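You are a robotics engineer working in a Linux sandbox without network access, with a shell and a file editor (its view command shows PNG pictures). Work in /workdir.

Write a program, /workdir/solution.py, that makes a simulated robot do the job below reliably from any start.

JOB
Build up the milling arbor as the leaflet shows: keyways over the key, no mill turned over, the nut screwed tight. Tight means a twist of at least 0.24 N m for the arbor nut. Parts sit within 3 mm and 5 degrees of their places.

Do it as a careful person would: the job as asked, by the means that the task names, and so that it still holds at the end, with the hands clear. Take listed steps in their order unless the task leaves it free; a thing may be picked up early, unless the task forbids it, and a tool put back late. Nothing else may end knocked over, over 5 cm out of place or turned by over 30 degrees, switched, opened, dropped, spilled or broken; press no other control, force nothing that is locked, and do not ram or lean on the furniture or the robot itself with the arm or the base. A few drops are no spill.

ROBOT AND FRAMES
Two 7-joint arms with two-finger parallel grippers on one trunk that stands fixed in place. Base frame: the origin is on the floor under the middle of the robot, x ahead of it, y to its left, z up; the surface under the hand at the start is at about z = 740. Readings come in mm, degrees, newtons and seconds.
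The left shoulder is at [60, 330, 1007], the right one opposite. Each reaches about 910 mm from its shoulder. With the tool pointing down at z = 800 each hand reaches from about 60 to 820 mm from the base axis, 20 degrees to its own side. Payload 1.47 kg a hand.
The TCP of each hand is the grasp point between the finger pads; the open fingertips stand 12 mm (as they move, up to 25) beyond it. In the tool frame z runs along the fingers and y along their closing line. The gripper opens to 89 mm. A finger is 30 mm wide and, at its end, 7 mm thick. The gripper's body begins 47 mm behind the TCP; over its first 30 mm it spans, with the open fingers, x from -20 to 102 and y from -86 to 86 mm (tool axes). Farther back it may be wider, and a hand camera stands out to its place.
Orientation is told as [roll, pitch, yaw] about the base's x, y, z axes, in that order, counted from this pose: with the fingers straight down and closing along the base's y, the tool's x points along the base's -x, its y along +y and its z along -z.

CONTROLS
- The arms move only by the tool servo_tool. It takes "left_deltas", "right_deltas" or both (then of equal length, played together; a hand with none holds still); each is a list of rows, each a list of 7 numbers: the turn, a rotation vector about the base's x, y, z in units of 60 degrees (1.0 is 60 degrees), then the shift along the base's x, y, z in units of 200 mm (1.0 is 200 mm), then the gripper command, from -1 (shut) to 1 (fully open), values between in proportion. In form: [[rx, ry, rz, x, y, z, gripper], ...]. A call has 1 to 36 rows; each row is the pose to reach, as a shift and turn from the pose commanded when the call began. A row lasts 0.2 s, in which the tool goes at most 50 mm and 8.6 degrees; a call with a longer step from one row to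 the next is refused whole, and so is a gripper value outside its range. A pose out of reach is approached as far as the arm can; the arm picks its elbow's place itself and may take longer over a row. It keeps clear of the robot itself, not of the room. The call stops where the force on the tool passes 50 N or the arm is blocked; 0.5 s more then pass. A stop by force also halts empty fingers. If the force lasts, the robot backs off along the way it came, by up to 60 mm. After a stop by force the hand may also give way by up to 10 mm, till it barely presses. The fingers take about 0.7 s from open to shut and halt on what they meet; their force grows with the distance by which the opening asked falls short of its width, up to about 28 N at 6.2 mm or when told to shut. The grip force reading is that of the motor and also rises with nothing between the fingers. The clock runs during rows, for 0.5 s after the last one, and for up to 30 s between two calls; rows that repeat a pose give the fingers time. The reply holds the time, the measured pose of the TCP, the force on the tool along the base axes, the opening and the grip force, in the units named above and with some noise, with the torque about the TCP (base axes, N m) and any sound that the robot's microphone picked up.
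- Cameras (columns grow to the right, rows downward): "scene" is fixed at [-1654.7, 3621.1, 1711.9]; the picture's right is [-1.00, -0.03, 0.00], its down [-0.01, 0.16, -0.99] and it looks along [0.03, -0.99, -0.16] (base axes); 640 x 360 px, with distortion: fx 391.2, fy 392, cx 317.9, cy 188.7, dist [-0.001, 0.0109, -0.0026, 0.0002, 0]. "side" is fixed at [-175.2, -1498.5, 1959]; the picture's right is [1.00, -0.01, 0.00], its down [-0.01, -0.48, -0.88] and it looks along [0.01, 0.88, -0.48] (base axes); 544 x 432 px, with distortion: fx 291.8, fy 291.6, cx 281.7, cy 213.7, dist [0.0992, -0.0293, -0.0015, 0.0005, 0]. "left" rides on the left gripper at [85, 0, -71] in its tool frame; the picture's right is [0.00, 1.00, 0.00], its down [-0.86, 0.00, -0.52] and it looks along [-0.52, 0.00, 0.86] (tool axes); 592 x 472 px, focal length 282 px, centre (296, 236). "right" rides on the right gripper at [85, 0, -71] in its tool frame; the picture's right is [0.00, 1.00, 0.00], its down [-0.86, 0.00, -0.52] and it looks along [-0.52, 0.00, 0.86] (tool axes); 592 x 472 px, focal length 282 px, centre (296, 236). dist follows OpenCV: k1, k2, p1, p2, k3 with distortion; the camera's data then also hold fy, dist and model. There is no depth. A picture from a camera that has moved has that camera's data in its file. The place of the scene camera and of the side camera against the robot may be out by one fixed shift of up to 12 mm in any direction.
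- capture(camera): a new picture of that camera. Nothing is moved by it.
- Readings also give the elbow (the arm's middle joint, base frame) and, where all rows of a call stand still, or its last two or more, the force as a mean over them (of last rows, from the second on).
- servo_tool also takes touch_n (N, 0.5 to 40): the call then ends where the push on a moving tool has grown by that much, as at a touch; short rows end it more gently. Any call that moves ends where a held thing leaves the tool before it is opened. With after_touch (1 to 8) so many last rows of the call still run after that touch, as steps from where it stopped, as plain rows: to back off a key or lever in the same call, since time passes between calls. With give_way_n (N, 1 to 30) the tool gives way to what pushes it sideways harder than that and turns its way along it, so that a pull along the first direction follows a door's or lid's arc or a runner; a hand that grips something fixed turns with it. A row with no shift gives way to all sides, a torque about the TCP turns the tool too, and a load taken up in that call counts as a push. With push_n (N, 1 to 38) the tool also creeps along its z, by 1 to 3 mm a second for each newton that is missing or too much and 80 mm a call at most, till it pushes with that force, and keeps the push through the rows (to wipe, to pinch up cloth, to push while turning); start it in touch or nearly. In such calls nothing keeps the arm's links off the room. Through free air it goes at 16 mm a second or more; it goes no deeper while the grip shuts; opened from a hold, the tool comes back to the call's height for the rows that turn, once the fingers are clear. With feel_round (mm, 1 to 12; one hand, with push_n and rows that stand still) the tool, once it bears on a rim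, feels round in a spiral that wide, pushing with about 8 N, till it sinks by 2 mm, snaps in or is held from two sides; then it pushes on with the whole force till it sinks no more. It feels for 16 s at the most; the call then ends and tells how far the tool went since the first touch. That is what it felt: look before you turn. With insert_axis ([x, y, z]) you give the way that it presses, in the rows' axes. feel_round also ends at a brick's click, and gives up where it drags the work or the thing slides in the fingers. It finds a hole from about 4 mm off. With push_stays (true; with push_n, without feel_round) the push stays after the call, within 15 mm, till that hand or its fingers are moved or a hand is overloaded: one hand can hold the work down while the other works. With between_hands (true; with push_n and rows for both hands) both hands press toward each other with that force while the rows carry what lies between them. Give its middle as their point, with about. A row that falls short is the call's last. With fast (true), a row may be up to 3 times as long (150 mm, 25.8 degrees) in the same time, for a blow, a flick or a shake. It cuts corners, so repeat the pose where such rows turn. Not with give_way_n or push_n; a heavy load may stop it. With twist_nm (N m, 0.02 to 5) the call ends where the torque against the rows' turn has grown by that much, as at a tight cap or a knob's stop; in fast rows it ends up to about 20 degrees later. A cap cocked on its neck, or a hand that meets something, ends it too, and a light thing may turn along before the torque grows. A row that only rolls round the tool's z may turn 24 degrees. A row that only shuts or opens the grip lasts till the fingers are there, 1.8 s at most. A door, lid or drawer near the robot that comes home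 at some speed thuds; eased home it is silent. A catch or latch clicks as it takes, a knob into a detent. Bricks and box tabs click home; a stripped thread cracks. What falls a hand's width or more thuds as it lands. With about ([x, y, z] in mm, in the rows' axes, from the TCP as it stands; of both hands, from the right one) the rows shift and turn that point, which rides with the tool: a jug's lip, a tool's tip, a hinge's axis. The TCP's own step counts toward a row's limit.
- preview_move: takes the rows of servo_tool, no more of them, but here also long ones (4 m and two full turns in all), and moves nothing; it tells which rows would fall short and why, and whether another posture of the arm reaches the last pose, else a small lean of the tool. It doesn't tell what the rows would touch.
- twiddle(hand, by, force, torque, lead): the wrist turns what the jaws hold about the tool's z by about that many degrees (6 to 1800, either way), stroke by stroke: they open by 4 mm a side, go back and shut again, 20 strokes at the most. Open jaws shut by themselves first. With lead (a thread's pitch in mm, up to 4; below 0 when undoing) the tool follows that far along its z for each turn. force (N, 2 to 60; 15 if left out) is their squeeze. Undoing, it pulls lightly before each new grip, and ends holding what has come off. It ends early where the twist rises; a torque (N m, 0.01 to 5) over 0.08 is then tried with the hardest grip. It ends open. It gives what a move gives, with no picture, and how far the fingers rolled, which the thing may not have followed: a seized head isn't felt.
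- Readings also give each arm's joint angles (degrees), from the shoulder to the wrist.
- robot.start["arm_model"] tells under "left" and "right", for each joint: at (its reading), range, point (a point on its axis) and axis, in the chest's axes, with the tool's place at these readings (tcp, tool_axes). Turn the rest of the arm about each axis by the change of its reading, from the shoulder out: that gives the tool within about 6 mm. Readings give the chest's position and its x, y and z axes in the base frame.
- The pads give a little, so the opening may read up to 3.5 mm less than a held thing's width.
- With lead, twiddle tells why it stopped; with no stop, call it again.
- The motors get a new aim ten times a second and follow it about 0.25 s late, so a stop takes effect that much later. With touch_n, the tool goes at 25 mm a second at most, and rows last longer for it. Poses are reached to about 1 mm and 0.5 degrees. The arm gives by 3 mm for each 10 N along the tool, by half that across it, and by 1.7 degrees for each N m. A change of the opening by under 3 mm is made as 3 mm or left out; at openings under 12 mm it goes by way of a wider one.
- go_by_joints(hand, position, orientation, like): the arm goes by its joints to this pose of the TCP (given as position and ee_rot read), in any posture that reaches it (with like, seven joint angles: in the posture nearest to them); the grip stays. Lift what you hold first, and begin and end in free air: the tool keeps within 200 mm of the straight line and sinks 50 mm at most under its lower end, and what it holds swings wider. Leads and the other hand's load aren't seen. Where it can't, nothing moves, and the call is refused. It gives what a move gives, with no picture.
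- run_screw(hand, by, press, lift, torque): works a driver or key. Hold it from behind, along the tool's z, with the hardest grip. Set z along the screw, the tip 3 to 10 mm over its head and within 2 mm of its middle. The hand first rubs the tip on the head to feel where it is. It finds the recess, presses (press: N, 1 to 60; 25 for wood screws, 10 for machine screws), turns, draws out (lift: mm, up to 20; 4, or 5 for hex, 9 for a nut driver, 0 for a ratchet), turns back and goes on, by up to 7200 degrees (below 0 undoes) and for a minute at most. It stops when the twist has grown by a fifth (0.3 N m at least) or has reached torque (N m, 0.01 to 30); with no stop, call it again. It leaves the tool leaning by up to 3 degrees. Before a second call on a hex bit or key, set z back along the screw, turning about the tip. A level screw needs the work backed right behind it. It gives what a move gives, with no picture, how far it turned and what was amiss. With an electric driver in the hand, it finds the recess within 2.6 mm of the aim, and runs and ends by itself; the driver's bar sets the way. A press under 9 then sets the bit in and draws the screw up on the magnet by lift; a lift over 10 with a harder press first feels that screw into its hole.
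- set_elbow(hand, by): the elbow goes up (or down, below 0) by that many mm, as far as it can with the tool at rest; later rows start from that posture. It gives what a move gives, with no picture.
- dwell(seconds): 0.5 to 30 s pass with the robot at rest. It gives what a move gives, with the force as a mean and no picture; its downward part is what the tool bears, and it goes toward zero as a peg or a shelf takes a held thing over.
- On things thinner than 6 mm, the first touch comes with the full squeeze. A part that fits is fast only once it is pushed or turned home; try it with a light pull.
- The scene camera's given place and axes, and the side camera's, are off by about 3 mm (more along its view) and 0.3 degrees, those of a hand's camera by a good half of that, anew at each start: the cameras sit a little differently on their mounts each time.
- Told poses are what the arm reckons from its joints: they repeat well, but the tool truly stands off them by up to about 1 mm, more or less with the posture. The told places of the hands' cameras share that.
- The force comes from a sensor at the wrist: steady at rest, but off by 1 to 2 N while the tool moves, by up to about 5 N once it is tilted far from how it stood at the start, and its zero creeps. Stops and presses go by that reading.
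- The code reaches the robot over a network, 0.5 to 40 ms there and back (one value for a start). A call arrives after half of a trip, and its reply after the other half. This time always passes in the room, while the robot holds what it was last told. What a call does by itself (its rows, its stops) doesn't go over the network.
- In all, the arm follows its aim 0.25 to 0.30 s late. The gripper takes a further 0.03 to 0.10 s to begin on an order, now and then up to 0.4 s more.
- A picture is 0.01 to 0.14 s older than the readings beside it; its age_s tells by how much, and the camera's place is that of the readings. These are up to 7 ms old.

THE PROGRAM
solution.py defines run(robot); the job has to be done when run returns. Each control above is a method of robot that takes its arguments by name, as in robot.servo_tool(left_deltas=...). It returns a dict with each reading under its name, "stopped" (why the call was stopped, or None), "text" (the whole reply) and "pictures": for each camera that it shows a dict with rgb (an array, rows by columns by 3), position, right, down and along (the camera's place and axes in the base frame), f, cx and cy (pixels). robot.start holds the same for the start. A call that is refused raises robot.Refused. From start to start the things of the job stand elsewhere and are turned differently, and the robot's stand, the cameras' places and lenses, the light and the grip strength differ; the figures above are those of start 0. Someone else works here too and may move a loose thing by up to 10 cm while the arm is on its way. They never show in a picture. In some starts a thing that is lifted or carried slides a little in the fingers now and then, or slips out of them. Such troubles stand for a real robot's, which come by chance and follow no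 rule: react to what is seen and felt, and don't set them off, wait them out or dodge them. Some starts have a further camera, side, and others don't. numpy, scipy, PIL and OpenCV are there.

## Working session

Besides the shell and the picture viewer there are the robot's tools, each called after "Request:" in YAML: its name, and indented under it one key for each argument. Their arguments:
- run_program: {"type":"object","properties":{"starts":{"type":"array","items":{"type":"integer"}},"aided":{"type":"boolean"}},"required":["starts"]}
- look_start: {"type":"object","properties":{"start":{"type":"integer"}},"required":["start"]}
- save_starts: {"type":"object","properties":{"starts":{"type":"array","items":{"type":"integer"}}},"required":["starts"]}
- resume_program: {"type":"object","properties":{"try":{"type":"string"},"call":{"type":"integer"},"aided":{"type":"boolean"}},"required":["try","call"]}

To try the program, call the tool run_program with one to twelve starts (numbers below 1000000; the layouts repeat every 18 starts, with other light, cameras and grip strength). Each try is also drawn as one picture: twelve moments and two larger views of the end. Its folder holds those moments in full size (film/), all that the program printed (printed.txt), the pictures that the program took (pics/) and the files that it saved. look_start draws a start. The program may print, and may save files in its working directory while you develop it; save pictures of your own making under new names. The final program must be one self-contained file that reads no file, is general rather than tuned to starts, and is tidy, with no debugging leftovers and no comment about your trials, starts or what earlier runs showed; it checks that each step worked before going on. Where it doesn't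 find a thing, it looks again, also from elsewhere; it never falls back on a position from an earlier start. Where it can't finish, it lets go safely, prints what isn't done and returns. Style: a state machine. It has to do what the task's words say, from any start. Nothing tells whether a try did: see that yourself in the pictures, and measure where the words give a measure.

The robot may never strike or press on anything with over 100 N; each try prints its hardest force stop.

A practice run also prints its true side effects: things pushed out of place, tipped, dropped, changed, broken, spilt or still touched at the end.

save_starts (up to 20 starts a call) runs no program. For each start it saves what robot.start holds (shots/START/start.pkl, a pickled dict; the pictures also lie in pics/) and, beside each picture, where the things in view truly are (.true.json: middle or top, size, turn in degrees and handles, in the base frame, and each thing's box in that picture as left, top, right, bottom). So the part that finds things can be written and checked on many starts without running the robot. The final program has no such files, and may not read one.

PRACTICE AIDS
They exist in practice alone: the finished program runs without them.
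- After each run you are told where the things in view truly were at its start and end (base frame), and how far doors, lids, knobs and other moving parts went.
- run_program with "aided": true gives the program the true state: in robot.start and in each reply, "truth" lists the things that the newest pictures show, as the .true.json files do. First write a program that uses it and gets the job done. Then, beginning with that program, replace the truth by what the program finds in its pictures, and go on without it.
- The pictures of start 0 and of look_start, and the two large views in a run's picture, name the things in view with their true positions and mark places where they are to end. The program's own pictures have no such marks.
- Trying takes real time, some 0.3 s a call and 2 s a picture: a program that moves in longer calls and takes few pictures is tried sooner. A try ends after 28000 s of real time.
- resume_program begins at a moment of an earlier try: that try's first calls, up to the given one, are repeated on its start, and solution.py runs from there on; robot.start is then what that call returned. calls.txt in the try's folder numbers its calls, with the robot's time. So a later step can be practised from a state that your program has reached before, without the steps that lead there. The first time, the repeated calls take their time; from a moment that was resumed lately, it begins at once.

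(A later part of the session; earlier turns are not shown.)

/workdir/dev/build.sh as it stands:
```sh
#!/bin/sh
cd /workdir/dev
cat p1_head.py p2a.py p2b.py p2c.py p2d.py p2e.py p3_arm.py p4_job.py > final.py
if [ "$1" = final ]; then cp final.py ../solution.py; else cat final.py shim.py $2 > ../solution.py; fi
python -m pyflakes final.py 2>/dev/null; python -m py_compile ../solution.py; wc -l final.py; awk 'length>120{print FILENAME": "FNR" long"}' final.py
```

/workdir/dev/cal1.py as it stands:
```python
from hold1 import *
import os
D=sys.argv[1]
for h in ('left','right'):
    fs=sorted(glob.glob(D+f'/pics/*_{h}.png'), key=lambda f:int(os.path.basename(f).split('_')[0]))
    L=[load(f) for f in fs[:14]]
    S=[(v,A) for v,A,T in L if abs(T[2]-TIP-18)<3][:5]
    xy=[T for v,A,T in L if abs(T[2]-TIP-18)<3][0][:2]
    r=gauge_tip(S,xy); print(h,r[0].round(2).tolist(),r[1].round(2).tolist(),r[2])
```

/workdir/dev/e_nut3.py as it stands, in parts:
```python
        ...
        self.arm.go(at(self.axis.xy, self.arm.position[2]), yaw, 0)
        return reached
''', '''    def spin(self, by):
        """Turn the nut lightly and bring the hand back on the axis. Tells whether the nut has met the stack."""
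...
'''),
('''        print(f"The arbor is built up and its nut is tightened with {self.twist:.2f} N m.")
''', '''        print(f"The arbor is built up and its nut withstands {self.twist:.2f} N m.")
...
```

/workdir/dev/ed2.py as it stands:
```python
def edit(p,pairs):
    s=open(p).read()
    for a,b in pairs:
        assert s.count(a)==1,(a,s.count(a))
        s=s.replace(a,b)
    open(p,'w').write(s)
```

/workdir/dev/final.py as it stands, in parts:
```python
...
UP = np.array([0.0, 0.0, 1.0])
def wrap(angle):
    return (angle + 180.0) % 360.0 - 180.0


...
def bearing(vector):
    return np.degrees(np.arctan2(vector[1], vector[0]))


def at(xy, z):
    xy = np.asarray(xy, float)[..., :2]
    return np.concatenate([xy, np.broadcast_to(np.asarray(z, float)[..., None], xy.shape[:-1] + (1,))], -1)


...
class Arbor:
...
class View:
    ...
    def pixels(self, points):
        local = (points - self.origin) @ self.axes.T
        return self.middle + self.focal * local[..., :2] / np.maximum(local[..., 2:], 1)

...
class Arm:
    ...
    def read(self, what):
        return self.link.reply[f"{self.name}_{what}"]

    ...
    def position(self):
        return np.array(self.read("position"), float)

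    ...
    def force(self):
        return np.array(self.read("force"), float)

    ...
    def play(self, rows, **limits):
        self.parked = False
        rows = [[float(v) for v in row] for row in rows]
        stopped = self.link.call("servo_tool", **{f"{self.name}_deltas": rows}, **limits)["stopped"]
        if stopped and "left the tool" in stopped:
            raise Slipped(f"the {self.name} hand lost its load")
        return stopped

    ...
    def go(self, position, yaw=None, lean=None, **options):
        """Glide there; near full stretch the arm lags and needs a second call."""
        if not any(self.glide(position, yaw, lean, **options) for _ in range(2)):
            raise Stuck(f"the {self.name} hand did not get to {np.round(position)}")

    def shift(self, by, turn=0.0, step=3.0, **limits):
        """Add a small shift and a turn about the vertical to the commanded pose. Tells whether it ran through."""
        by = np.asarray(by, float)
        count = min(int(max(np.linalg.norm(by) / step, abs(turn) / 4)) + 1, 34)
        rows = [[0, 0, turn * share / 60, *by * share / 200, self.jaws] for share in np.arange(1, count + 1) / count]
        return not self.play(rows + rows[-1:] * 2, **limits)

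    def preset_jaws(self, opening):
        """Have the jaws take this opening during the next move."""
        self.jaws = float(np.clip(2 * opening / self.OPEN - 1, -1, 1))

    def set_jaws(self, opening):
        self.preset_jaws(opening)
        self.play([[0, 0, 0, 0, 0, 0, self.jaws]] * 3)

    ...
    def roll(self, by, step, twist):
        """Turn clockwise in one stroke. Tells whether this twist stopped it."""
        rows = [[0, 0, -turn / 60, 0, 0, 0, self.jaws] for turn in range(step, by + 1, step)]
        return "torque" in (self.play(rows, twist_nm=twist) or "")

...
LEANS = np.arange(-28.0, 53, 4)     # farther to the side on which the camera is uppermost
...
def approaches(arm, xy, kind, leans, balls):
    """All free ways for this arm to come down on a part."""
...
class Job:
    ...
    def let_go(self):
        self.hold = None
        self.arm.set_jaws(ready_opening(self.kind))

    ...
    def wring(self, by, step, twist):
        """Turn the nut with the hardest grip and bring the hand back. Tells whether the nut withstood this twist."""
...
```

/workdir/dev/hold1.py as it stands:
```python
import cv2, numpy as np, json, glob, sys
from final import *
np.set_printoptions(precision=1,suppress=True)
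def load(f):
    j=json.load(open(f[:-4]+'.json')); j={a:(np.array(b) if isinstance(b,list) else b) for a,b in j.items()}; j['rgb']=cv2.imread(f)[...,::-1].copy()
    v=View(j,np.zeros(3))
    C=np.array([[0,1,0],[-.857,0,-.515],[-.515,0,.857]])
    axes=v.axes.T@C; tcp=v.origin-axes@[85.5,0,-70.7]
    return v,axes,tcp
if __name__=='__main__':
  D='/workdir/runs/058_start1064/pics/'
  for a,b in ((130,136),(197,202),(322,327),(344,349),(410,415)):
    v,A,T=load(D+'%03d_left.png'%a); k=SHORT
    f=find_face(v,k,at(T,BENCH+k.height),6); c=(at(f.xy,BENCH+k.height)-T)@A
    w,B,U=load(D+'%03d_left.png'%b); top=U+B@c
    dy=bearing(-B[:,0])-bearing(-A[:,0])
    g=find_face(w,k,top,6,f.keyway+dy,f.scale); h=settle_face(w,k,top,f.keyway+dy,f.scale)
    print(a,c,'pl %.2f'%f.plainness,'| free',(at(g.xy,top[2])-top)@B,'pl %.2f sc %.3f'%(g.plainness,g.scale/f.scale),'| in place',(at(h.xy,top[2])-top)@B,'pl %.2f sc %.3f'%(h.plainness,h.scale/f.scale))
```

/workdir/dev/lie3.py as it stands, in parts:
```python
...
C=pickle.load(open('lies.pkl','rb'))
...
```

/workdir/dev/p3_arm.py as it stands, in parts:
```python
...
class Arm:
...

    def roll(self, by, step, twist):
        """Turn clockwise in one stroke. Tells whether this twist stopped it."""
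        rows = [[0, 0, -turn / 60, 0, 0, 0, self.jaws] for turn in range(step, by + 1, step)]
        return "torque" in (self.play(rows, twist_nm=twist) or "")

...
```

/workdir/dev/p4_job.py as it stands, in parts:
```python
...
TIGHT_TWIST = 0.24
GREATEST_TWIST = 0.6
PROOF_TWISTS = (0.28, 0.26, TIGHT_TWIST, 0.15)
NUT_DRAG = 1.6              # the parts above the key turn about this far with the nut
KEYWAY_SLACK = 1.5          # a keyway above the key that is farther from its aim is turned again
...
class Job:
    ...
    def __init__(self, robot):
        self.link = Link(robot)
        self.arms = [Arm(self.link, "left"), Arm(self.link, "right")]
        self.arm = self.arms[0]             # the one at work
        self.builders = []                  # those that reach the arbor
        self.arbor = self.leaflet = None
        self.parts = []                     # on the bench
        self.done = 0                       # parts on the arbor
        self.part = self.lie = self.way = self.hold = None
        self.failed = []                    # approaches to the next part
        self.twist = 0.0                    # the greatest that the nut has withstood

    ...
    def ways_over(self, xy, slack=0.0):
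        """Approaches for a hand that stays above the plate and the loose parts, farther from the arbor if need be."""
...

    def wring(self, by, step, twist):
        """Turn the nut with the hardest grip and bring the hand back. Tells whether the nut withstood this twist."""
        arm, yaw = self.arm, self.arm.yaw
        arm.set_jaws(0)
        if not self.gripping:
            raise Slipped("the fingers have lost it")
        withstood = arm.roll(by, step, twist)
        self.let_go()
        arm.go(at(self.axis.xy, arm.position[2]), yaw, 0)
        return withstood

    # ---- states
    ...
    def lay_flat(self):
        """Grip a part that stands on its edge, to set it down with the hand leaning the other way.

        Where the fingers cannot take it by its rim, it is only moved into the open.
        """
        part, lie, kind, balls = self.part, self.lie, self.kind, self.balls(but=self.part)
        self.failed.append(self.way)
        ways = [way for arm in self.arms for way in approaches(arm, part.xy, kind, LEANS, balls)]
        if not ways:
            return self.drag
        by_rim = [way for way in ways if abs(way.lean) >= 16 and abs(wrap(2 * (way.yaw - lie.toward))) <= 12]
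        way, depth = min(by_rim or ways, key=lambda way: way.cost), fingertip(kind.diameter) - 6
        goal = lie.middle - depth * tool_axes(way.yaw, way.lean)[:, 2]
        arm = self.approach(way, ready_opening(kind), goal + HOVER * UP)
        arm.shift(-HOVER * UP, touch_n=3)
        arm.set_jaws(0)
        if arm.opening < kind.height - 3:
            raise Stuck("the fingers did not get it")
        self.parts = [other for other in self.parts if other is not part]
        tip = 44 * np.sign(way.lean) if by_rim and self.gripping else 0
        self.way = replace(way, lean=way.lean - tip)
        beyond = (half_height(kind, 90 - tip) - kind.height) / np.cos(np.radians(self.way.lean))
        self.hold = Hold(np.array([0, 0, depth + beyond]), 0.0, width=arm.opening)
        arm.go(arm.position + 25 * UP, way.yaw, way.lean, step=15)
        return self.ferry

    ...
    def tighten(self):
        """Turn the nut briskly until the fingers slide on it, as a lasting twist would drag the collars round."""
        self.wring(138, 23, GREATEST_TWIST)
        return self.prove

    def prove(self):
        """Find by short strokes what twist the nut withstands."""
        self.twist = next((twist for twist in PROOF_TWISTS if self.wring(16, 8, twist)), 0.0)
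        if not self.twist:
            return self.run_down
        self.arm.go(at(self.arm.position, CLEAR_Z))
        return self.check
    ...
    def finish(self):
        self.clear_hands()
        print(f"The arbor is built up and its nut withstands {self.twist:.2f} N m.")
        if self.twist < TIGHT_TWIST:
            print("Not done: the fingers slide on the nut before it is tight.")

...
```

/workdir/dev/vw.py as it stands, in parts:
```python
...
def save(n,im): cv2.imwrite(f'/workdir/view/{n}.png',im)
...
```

```bash
cd /workdir; cp solution.py dev/old/final_073.py; for r in 1099 1107; do grep twiddle runs/073_start$r/calls.txt | tr '\n' ' '; echo; done; cat > dev/pk.py <<'EOF'

def setup(robot):
    s = robot.start
    h = min(('left', 'right'), key=lambda h: s[h + '_position'][2])
    J = Job(robot); J.done = 11
    arm = J.arm = next(a for a in J.arms if a.name == h); arm.arbor_xy = arm.position[:2]; J.arbor = Arbor(arm.arbor_xy, 180.0)
    def show(*tag):
        t = [int(t['yaw']) for t in sorted(robot.capture(camera=h)['truth'], key=lambda t: t['centre'][2]) if t['centre'][2] > 915]
        print(*tag, t)
    arm.preset_jaws(arm.opening); show('open', h, arm.position, arm.yaw)
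    return J, arm, show, arm.yaw, arm.position
EOF
cat > dev/peek3.py <<'EOF'

def run(robot):
    J, arm, show, yaw, P = setup(robot)
    J.wring(92, 23, 0.6); show('tight')
    for step in (23, 8, 2):
        for tw in (0.36, 0.3, 0.26, 0.22, 0.18, 0.14):
            if J.wring(step * 4, step, tw): break
        show('step', step, 'stops at', tw)
    arm.go(P - 8 * UP, yaw, 0); arm.set_jaws(0); F = []
    for i in range(7):
        arm.play([[0, 0, 0, 0, 0, 1.5 / 200, -1], [0, 0, 0, 0, 0, 3 / 200, -1]]); F.append((round(arm.position[2] - P[2], 1), arm.force[2]))
    show(np.array(F).tolist(), arm.read('finger_force'))
EOF
cd dev; cat final.py pk.py peek3.py > ../solution.py
```

```text
424 798.6 s twiddle 427 846.9 s twiddle 430 904.3 s twiddle 
377 732.4 s twiddle 379 787.9 s twiddle 381 840.5 s twiddle 
```

```bash
cd /workdir; sed -n 428,440p runs/073_start1099/calls.txt | tr '\n' ';'
```

```text
428 851.6 s servo_tool;429 853.1 s servo_tool;430 904.3 s twiddle;431 907.0 s servo_tool;432 908.6 s servo_tool;433 911.5 s servo_tool;434 913.6 s servo_tool;435 918.3 s servo_tool;436 919.6 s servo_tool;437 920.5 s servo_tool;438 921.9 s servo_tool;439 923.4 s servo_tool;440 924.7 s servo_tool;
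```

Request:
resume_program:
  try: "073_start1099"
  call: 431
  aided: true

```text
start 1099: the program ran to its end; ended at 969 s after 51 calls; force stops 0; side effects: ga nut is still touched; picture: runs/074_start1099/film.png
truly, at the start (base frame, mm): long collar middle [416.0, 366.0, 748.0], turned -177.0 degrees; side mill middle [661.0, 299.0, 745.0], turned 5.0 degrees; short collar middle [673.0, 152.0, 744.0], turned 144.0 degrees; slab mill middle [554.0, -4.0, 750.0], turned 71.0 degrees; short collar middle [745.0, 490.0, 744.0], turned -146.0 degrees; side mill middle [723.0, 64.0, 745.0], turned -137.0 degrees; long collar middle [734.0, 369.0, 748.0], turned 96.0 degrees; angle mill middle [462.0, 210.0, 745.0], turned 37.0 degrees; short collar middle [555.0, 270.0, 744.0], turned 25.0 degrees; running bush middle [647.0, 49.0, 751.0], turned 76.0 degrees; long collar middle [642.0, 447.0, 748.0], turned 102.0 degrees; arbor nut middle [470.0, 485.0, 747.0], turned -131.0 degrees
truly, at the end (base frame, mm): side mill middle [590.0, 150.0, 807.0], turned -89.0 degrees; slab mill middle [590.0, 150.0, 831.0], turned -90.0 degrees; side mill middle [590.0, 150.0, 855.0], turned -92.0 degrees; long collar middle [590.0, 150.0, 926.0], turned -93.0 degrees; angle mill middle [590.0, 150.0, 881.0], turned -93.0 degrees; running bush middle [590.0, 150.0, 907.0], turned -94.0 degrees; arbor nut middle [590.0, 150.0, 941.0], turned 48.0 degrees; leaflet middle [872.0, 226.0, 873.0], turned -90.0 degrees; cover nut middle [570.0, -530.0, 747.0], turned 90.0 degrees; wear plate middle [560.0, -660.0, 759.0], turned -90.0 degrees; cover nut middle [640.0, -530.0, 747.0], turned 90.0 degrees; plate rest middle [560.0, -660.0,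 748.0], turned -90.0 degrees
open left [589.7 150.1 959.9] 161.5 [-88, 94]
tight [-89, 44]
step 23 stops at 0.36 [-89, 48]
step 8 stops at 0.3 [-90, 52]
step 2 stops at 0.18 [-94, 48]
[[-8.2, -5.3], [-8.2, -11.1], [-8.1, -15.5], [-7.2, -18.5], [-5.2, -19.3], [-2.8, -19.8], [-0.7, -20.6]] 28.6 [-93, 48]
```

```bash
cd /workdir; cat > dev/peek3.py <<'EOF'

def run(robot):
    J, arm, show, yaw, P = setup(robot)
    def nut(): return next(int(t['yaw']) for t in robot.capture(camera=arm.name)['truth'] if t['name'] == 'arbor nut')
    for step in (23, 15, 8):
        for tw in (0.2, 0.14, 0.1, 0.07, 0.05, 0.03):
            r = arm.roll(step * 4, step, tw); arm.go(P, yaw, 0)
            if r: break
        print('free air, step', step, r, tw)
    arm.go(P, yaw - 30, 0); arm.set_jaws(0); arm.shift(np.zeros(3), turn=30); T = []
    for i in range(15):
        arm.play([[0, 0, -3 / 60, 0, 0, 0, -1], [0, 0, -6 / 60, 0, 0, 0, -1]]); T.append((round(wrap(arm.yaw - yaw)), arm.read('wrist_torque')[2], nut()))
    print(T); J.let_go(); arm.go(P, yaw, 0)
    for i in range(4): J.wring(138, 23, 0.6); show('fast')
EOF
cd dev; cat final.py pk.py peek3.py > ../solution.py
```

```text
(no output)
```

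Request:
resume_program:
  try: "073_start1099"
  call: 431
  aided: true

```text
start 1099: the program ran to its end; ended at 1045 s after 92 calls; force stops 0; side effects: none; picture: runs/075_start1099/film.png
truly, at the start (base frame, mm): long collar middle [416.0, 366.0, 748.0], turned -177.0 degrees; side mill middle [661.0, 299.0, 745.0], turned 5.0 degrees; short collar middle [673.0, 152.0, 744.0], turned 144.0 degrees; slab mill middle [554.0, -4.0, 750.0], turned 71.0 degrees; short collar middle [745.0, 490.0, 744.0], turned -146.0 degrees; side mill middle [723.0, 64.0, 745.0], turned -137.0 degrees; long collar middle [734.0, 369.0, 748.0], turned 96.0 degrees; angle mill middle [462.0, 210.0, 745.0], turned 37.0 degrees; short collar middle [555.0, 270.0, 744.0], turned 25.0 degrees; running bush middle [647.0, 49.0, 751.0], turned 76.0 degrees; long collar middle [642.0, 447.0, 748.0], turned 102.0 degrees; arbor nut middle [470.0, 485.0, 747.0], turned -131.0 degrees
truly, at the end (base frame, mm): side mill middle [590.0, 150.0, 807.0], turned -89.0 degrees; slab mill middle [590.0, 150.0, 831.0], turned -91.0 degrees; side mill middle [590.0, 150.0, 855.0], turned -92.0 degrees; long collar middle [590.0, 150.0, 926.0], turned -97.0 degrees; angle mill middle [590.0, 150.0, 881.0], turned -94.0 degrees; running bush middle [590.0, 150.0, 907.0], turned -97.0 degrees; arbor nut middle [590.0, 150.0, 941.0], turned 43.0 degrees; leaflet middle [872.0, 226.0, 873.0], turned -90.0 degrees; cover nut middle [570.0, -530.0, 747.0], turned 90.0 degrees; wear plate middle [560.0, -660.0, 759.0], turned -90.0 degrees; cover nut middle [640.0, -530.0, 747.0], turned 90.0 degrees; plate rest middle [560.0, -660.0, 748.0], turned -90.0 degrees
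open left [589.7 150.1 959.9] 161.5 [-88, 94]
free air, step 23 True 0.03
free air, step 15 False 0.03
free air, step 8 False 0.03
[(-6, 0.01, 118), (-12, 0.03, 112), (-18, 0.05, 106), (-24, 0.08, 101), (-30, 0.08, 95), (-36, 0.11, 89), (-42, 0.08, 83), (-48, 0.09, 77), (-54, 0.12, 71), (-60, 0.11, 65), (-66, 0.17, 59), (-72, 0.21, 53), (-78, 0.2, 50), (-83, 0.26, 49), (-90, 0.12, 49)]
fast [-95, 46]
fast [-96, 45]
fast [-97, 44]
fast [-97, 43]
```

```bash
cd /workdir; cat > dev/peek3.py <<'EOF'

def run(robot):
    J, arm, show, yaw, P = setup(robot)
    def stroke(step, n, dz=0, **k):
        arm.go(P + dz * UP, yaw, 0); arm.set_jaws(0); t = J.link.reply['time_s']
        try: s = arm.play([[0, 0, -step * (i + 1) / 60, 0, 0, 0, -1] for i in range(n)], **k)
        except Stuck as e: s = str(e)
        out = (step, n, dz, k, round(J.link.reply['time_s'] - t, 1), round(wrap(arm.yaw - yaw)), arm.read('wrist_torque')[2], (s or '')[:40])
        J.let_go(); return out
    for a, k in (((23, 5), {}), ((40, 3), {'fast': True}), ((23, 5, -10), {}), ((23, 5), {'twist_nm': 0.6}), ((23, 5), {'twist_nm': 0.3})):
        show(stroke(*a, **k))
        if k.get('twist_nm') != 0.3: stroke(-23, 2)
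    show(stroke(23, 5, twist_nm=0.6))
EOF
cd dev; cat final.py pk.py peek3.py > ../solution.py
```

```text
(no output)
```

Request:
resume_program:
  try: "073_start1099"
  call: 431
  aided: true

```text
start 1099: the program ran to its end; ended at 973 s after 47 calls; force stops 0; side effects: none; picture: runs/076_start1099/film.png
truly, at the start (base frame, mm): long collar middle [416.0, 366.0, 748.0], turned -177.0 degrees; side mill middle [661.0, 299.0, 745.0], turned 5.0 degrees; short collar middle [673.0, 152.0, 744.0], turned 144.0 degrees; slab mill middle [554.0, -4.0, 750.0], turned 71.0 degrees; short collar middle [745.0, 490.0, 744.0], turned -146.0 degrees; side mill middle [723.0, 64.0, 745.0], turned -137.0 degrees; long collar middle [734.0, 369.0, 748.0], turned 96.0 degrees; angle mill middle [462.0, 210.0, 745.0], turned 37.0 degrees; short collar middle [555.0, 270.0, 744.0], turned 25.0 degrees; running bush middle [647.0, 49.0, 751.0], turned 76.0 degrees; long collar middle [642.0, 447.0, 748.0], turned 102.0 degrees; arbor nut middle [470.0, 485.0, 747.0], turned -131.0 degrees
truly, at the end (base frame, mm): side mill middle [590.0, 150.0, 807.0], turned -89.0 degrees; slab mill middle [590.0, 150.0, 831.0], turned -90.0 degrees; side mill middle [590.0, 150.0, 855.0], turned -91.0 degrees; long collar middle [590.0, 150.0, 926.0], turned -91.0 degrees; angle mill middle [590.0, 150.0, 881.0], turned -92.0 degrees; running bush middle [590.0, 150.0, 907.0], turned -91.0 degrees; arbor nut middle [590.0, 150.0, 941.0], turned 41.0 degrees; leaflet middle [872.0, 226.0, 873.0], turned -90.0 degrees; cover nut middle [570.0, -530.0, 747.0], turned 90.0 degrees; wear plate middle [560.0, -660.0, 759.0], turned -90.0 degrees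; cover nut middle [640.0, -530.0, 747.0], turned 90.0 degrees; plate rest middle [560.0, -660.0, 748.0], turned -90.0 degrees
open left [589.7 150.1 959.9] 161.5 [-88, 94]
(23, 5, 0, {}, 1.6, -115, 0.17, '') [-89, 46]
(40, 3, 0, {'fast': True}, 0.0, 0, 0.0, 'servo_tool was refused: row 1 steps fart') [-88, 85]
(23, 5, -10, {}, 1.6, -114, 0.2, '') [-89, 45]
(23, 5, 0, {'twist_nm': 0.6}, 2.3, -115, 0.14, '') [-90, 43]
(23, 5, 0, {'twist_nm': 0.3}, 1.0, -28, -0.18, 'stopped in row 3 (left hand): the torque') [-89, 57]
(23, 5, 0, {'twist_nm': 0.6}, 2.3, -114, 0.21, '') [-91, 41]
```

```bash
cd /workdir/dev; python - <<'EOF'
from ed2 import edit
edit('p3_arm.py', [('''    def roll(self, by, step, twist):
        """Turn clockwise in one stroke. Tells whether this twist stopped it."""
        rows = [[0, 0, -turn / 60, 0, 0, 0, self.jaws] for turn in range(step, by + 1, step)]
''', '''    def roll(self, twist):
        """Turn clockwise in one brisk stroke. Tells whether this twist stopped it."""
        rows = [[0, 0, -turn / 60, 0, 0, 0, self.jaws] for turn in np.linspace(23, 115, 5)]
''')])
edit('p4_job.py', [
("PROOF_TWISTS = (0.28, 0.26, TIGHT_TWIST, 0.15)", "PROOF_TWISTS = (0.30, 0.27, TIGHT_TWIST, 0.15)"),
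("NUT_DRAG = 1.6 ", "NUT_DRAG = 1.8 "),
("def wring(self, by, step, twist):", "def wring(self, twist):"),
("Tells whether the nut withstood this twist.", "Tells whether the twist rose to this."),
('''        withstood = arm.roll(by, step, twist)
''', '''        reached = arm.roll(twist)
'''), ("        return withstood\n", "        return reached\n"),
('''        """Turn the nut briskly until the fingers slide on it, as a lasting twist would drag the collars round."""
        self.wring(138, 23, GREATEST_TWIST)
        return self.prove

    def prove(self):
        """Find by short strokes what twist the nut withstands."""
        self.twist = next((twist for twist in PROOF_TWISTS if self.wring(16, 8, twist)), 0.0)
        if not self.twist:
            return self.run_down
''', '''        """Turn the nut in brisk strokes, as a lasting twist would drag the collars round."""
        self.twist = next((twist for twist in PROOF_TWISTS if self.wring(twist)), 0.0)
        if not self.twist:
            return self.run_down
        self.wring(GREATEST_TWIST)      # the hand springs back from a stop, so the fingers slide through this one
'''),
("its nut withstands {self.twist:.2f} N m.", "its nut is tightened with {self.twist:.2f} N m."),
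("# the greatest that the nut has withstood", "# the greatest that was measured on the nut"),
])
EOF
sh build.sh final; cat > lie9.py <<'EOF'
from hold1 import *
import os
from PIL import Image
D='/workdir/runs/073_start1103'
fs=sorted([f for f in glob.glob(D+'/pics/*.png') if f.endswith(('left.png','right.png'))], key=lambda f:int(os.path.basename(f).split('_')[0]))
out=[]
for f in fs:
    n=int(os.path.basename(f).split('_')[0])
    if n<430: continue
    v,A,T=load(f)
    if T[2]<850: out.append((n,f,T,A,v))
W=Image.new('RGB',(250*6,250*3))
for i,(n,f,T,A,v) in enumerate(out[:18]):
    tip=T+A[:,2]*23; c=v.pixels(at(tip,750))
    print(n,f[-9:-4],T.round(),'yaw %.0f lean %.0f'%(bearing(-A[:,0]),np.degrees(np.arcsin(A[2,0]))))
    W.paste(Image.open(f).crop((int(c[0]-100),int(c[1]-120),int(c[0]+100),int(c[1]+80))).resize((250,250)),(250*(i%6),250*(i//6)))
W.save('v_1103.png')
EOF
python lie9.py
```

```text
1571 final.py
442 right [ 656. -202.  801.] yaw -180 lean -0
447 right [ 656. -202.  764.] yaw -180 lean -0
471 right [664. -91. 803.] yaw -90 lean 48
496 right [668. -93. 803.] yaw -90 lean 52
521 right [667. -90. 804.] yaw -90 lean 52
546 right [668. -91. 803.] yaw -90 lean 48
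571 right [669. -91. 804.] yaw -90 lean 48
596 right [669. -90. 803.] yaw -90 lean 52
621 right [667. -90. 803.] yaw -90 lean 52
646 right [666. -91. 804.] yaw -90 lean 48
671 right [660. -91. 804.] yaw -90 lean 48
696 right [661. -92. 799.] yaw 100 lean -0
701 right [660. -91. 764.] yaw 100 lean -0
710 right [ 620. -148.  800.] yaw -140 lean -0
715 right [ 620. -149.  764.] yaw -140 lean -0
739 _left [494. 417. 802.] yaw -180 lean -0
744 _left [494. 416. 765.] yaw -180 lean -0
765 _left [707. 306. 801.] yaw -180 lean -0
```

View /workdir/dev/v_1103.png

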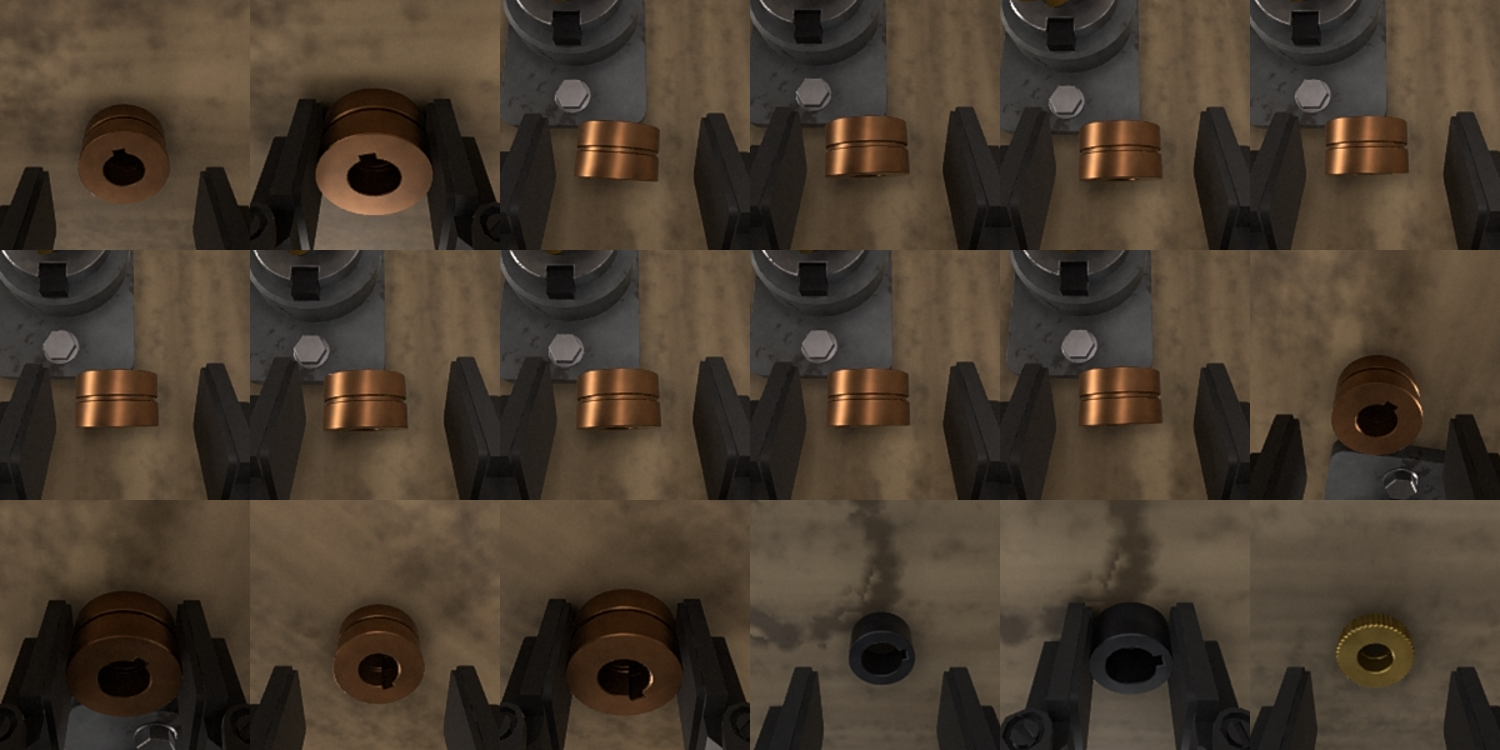

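```bash
cd /workdir/dev; python - <<'EOF'
from ed2 import edit
edit('p4_job.py', [('''        ways = [way for arm in self.arms for way in approaches(arm, part.xy, kind, LEANS, balls)]
        if not ways:
            return self.drag
''', '''        ways = [way for arm in self.arms for way in approaches(arm, part.xy, kind, LEANS, balls)]
        if not ways and len(self.failed) < 4:       # on its edge it stands higher than what lies beside it
            ways = self.ways_over(part.xy)
        if not ways:
            return self.drag
''')])
import glob,os
D='/workdir/runs/073_start1103'
ns=sorted(int(os.path.basename(f).split('_')[0]) for f in glob.glob(D+'/pics/*.png') if f.endswith(('left.png','right.png')))
ns=[n for n in ns if n]
cs=[int(l.split()[0]) for l in open(D+'/calls.txt') if 'capture' in l]
print(len(ns),len(cs),[(n,c) for n,c in zip(ns,cs) if 440<n<500])
EOF
python cal1.py ../runs/073_start1103
```

```text
175 175 [(442, 393), (447, 398), (455, 406), (457, 408), (459, 410), (462, 413), (464, 415), (466, 417), (471, 421), (480, 430), (482, 432), (484, 434), (488, 437), (490, 439), (492, 441), (496, 445)]
left [639.81, 0.46] [-1.1, -1.62, 0.64] 0.6268905
right [640.06, -0.19] [0.74, 1.44, -1.24] 0.6128461
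```

```bash
cd /workdir/dev; sed -n 398,407p ../runs/073_start1103/calls.txt | tr '\n' ';'; cat > res9.py <<'EOF'

_init = Job.__init__
def init(self, robot):
    _init(self, robot); C = {'left': ([639.81, 0.46], [-1.1, -1.62, 0.64]), 'right': ([640.06, -0.19], [0.74, 1.44, -1.24])}
    self.done = 9; self.arbor = Arbor(np.array([640.0, 0.0]), 180.0)
    for arm in self.arms: arm.arbor_xy, arm.camera_shift = map(np.array, C[arm.name]); arm.preset_jaws(arm.opening)
Job.__init__ = init
Job.advance = lambda self: print('bush is on')
EOF
sh build.sh dev res9.py
```

```text
398 723.6 s capture;399 725.3 s servo_tool;400 730.1 s servo_tool;401 731.5 s servo_tool;402 732.9 s servo_tool;403 734.5 s servo_tool;404 736.0 s servo_tool;405 737.7 s go_by_joints;406 737.7 s capture;407 739.0 s go_by_joints;1573 final.py
```

Request:
resume_program:
  try: "073_start1103"
  call: 405
  aided: true

```text
start 1103: the program ran to its end; ended at 831 s after 53 calls; force stops 0; side effects: none; picture: runs/077_start1103/film.png
truly, at the start (base frame, mm): long collar middle [494.0, 417.0, 748.0], turned 16.0 degrees; side mill middle [519.0, 14.0, 745.0], turned 9.0 degrees; short collar middle [520.0, 135.0, 744.0], turned 82.0 degrees; slab mill middle [494.0, -213.0, 750.0], turned 81.0 degrees; short collar middle [757.0, 94.0, 744.0], turned -113.0 degrees; side mill middle [734.0, -82.0, 745.0], turned -151.0 degrees; long collar middle [703.0, 237.0, 748.0], turned -35.0 degrees; angle mill middle [489.0, -102.0, 745.0], turned -136.0 degrees; short collar middle [731.0, 163.0, 744.0], turned -49.0 degrees; running bush middle [656.0, -202.0, 751.0], turned 102.0 degrees; long collar middle [509.0, 206.0, 748.0], turned -29.0 degrees; arbor nut middle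 [707.0, 308.0, 747.0], turned -2.0 degrees
truly, at the end (base frame, mm): long collar middle [494.0, 417.0, 748.0], turned 16.0 degrees; side mill middle [640.0, 0.0, 807.0], turned -91.0 degrees; slab mill middle [640.0, 0.0, 831.0], turned -89.0 degrees; short collar middle [640.0, 0.0, 891.0], turned -87.0 degrees; side mill middle [640.0, 0.0, 855.0], turned -90.0 degrees; angle mill middle [640.0, 0.0, 881.0], turned -90.0 degrees; running bush middle [640.0, 0.0, 907.0], turned 91.0 degrees; arbor nut middle [707.0, 308.0, 747.0], turned -2.0 degrees; leaflet middle [938.0, 80.0, 873.0], turned -89.0 degrees
running bush: it does not lie flat
bush is on
```

```bash
cd /workdir; cut -c1-210 $(ls -d runs/07*_start1103 | tail -1)/log.txt | sed "s/ q \[[^]]*\]//" | grep -v "go_by\|capture" | head -42
```

```text
STATE survey 9 running bush 
= parts Arbor(xy=array([640.,   0.]), key=180.0) Leaflet(right=array([ 842.67, -133.97]), left=array([835.33, 285.97])) [('runni', 665.0, -80.0), ('long ', 494.0, 418.0), ('arbor', 707.0, 307.0)]
STATE choose 9 running bush 
= way [665. -80.] None right right -90.0 48.0 133.1
STATE inspect 9 running bush 
16 759.8 servo r  [664.6, -91.8, 804.2] [-0.2, 48.3, -89.9] F [0.6, 0.0, 0.8] w 50.4 
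= find_face inspect running bush [655.83 -80.18] sc 0.996 kw -160.4 pl 0.54  off [-9.17 -0.18] TRUE ([662.0, -75.0, 758.0], 'kw', -94.0, 'tilt', 90)
= find_lie inspect running bush [661.35 -75.73 758.2 ] tilt 89 toward 86 pl 0.77 TRUE ([662.0, -75.0, 758.0], 'kw', -94.0, 'tilt', 90)
STATE lay_flat 9 running bush 
18 764.7 servo r  [665.1, -92.2, 1030.3] [0.0, 48.3, -90.1] F [0.4, -0.1, 0.5] w 50.4 
20 771.7 servo r  [660.7, -81.6, 813.5] [0.3, -20.0, 90.0] F [0.3, -0.3, 0.5] w 50.4 
21 775.3 servo r {'touch_n': 3} [661.2, -81.7, 775.8] [0.3, -20.0, 90.0] F [0.1, -0.2, 0.3] w 50.4 
22 776.6 servo r  [661.3, -81.9, 775.9] [0.3, -20.0, 90.0] F [0.1, -0.3, 0.5] w 36.0 
23 778.0 servo r  [661.3, -81.8, 800.7] [0.0, -19.9, 90.1] F [0.1, -0.1, -1.4] w 36.0 
STATE ferry 9 running bush ('bottom 763.0', array([ 0.  ,  0.  , 16.71]), '0.0')
24 780.6 servo r  [617.9, -147.9, 805.0] [0.1, 23.9, 130.0] F [0.5, -0.6, -1.4] w 36.0 
25 783.5 servo r {'touch_n': 3} [618.9, -148.0, 778.7] [0.0, 23.9, 129.9] F [0.7, -0.3, 0.3] w 36.0 ['stopped in row 12 (right hand): TOUCH']
26 784.8 servo r  [618.0, -148.1, 778.7] [0.0, 23.9, 129.9] F [0.2, -0.5, 0.1] w 50.4 
27 786.0 servo r  [618.4, -147.7, 805.1] [0.0, 23.9, 129.9] F [0.4, -0.5, -0.1] w 50.4 
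STATE choose 9 running bush 
= way [ 623.24 -153.2 ] 129.9 right right -180.0 0 0.0
STATE inspect 9 running bush 
28 788.4 servo r  [618.1, -147.4, 1029.5] [0.0, 23.9, 129.9] F [0.3, -0.8, 0.1] w 50.4 
30 792.8 servo r  [622.4, -153.5, 800.6] [-0.2, 0.1, -180.0] F [0.0, -0.4, -0.1] w 50.4 
= find_face inspect running bush [ 623.97 -141.56] sc 1.021 kw 154.0 pl 0.48  off [ 0.72 11.64] TRUE ([612.0, -132.0, 751.0], 'kw', -42.0, 'tilt', 180)
= find_lie inspect running bush [ 611.88 -131.96  751.53] tilt 2 toward 23 pl 0.66 TRUE ([612.0, -132.0, 751.0], 'kw', -42.0, 'tilt', 180)
= find_face inspect running bush [ 611.55 -132.09] sc 0.970 kw 139.2 pl 1.02  off [-0.33 -0.13] TRUE ([612.0, -132.0, 751.0], 'kw', -42.0, 'tilt', 180)
STATE grasp 9 running bush 
32 795.3 servo r  [612.3, -131.4, 787.0] [-0.1, -0.3, 179.9] F [0.0, -0.5, -0.1] w 50.4 
33 798.0 servo r {'touch_n': 2} [612.0, -132.3, 762.6] [0.0, -0.3, 179.9] F [-0.2, -0.6, 0.7] w 50.4 ['stopped in row 11 (right hand): TOUCH']
34 799.2 servo r  [612.0, -132.2, 764.8] [-0.1, -0.3, 179.9] F [-0.1, -0.4, 0.1] w 50.4 
35 800.5 servo r  [612.0, -132.2, 764.7] [-0.1, -0.3, 179.9] F [0.0, -0.4, 0.1] w 36.0 
= find_face grasp running bush [ 611.35 -132.26] sc 1.001 kw 138.5 pl 1.29  off [-0.2  -0.17] TRUE ([612.0, -132.0, 751.0], 'kw', -42.0, 'tilt', 180)
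37 802.3 servo r  [612.1, -132.1, 803.0] [-0.1, 0.2, 179.9] F [-0.1, -0.3, -1.5] w 35.5 
STATE carry 9 running bush ('bottom 778.3', array([-0.64,  0.  ,  2.7 ]), '-41.1')
38 804.5 servo r  [612.3, -132.2, 802.8] [0.0, -0.2, -137.1] F [0.0, -0.4, -1.4] w 35.5 
39 806.6 servo r  [611.8, -132.0, 983.8] [0.1, 0.0, -137.1] F [-0.2, -0.4, -1.4] w 35.5 
40 808.4 servo r  [640.6, -0.1, 979.5] [0.1, 0.0, -137.1] F [-0.2, -0.8, -1.4] w 35.5 
= find_face carry running bush [640.2  -0.4] sc 0.978 kw -178.1 pl 1.00  off [0.07 0.14] TRUE ([641.0, 0.0, 966.0], 'kw', 1.0, 'tilt', 180)
STATE find_tip 9 running bush ('bottom 954.8', array([-0.64,  0.  ,  2.7 ]), '-41.1')
42 809.7 servo r  [640.6, 0.4, 974.9] [0.1, 0.0, -137.1] F [0.0, -0.4, -1.3] w 35.5 
43 811.7 servo r {'touch_n': 4} [640.3, 0.5, 960.9] [0.1, 0.0, -137.1] F [0.1, -0.4, -1.3] w 35.5 
```

```bash
cd /workdir; sh dev/build.sh final; md5sum solution.py; cp solution.py dev/old/final_078.py
```

```text
1573 final.py
90b458fbffba25acecebc223d52a3270  solution.py
```

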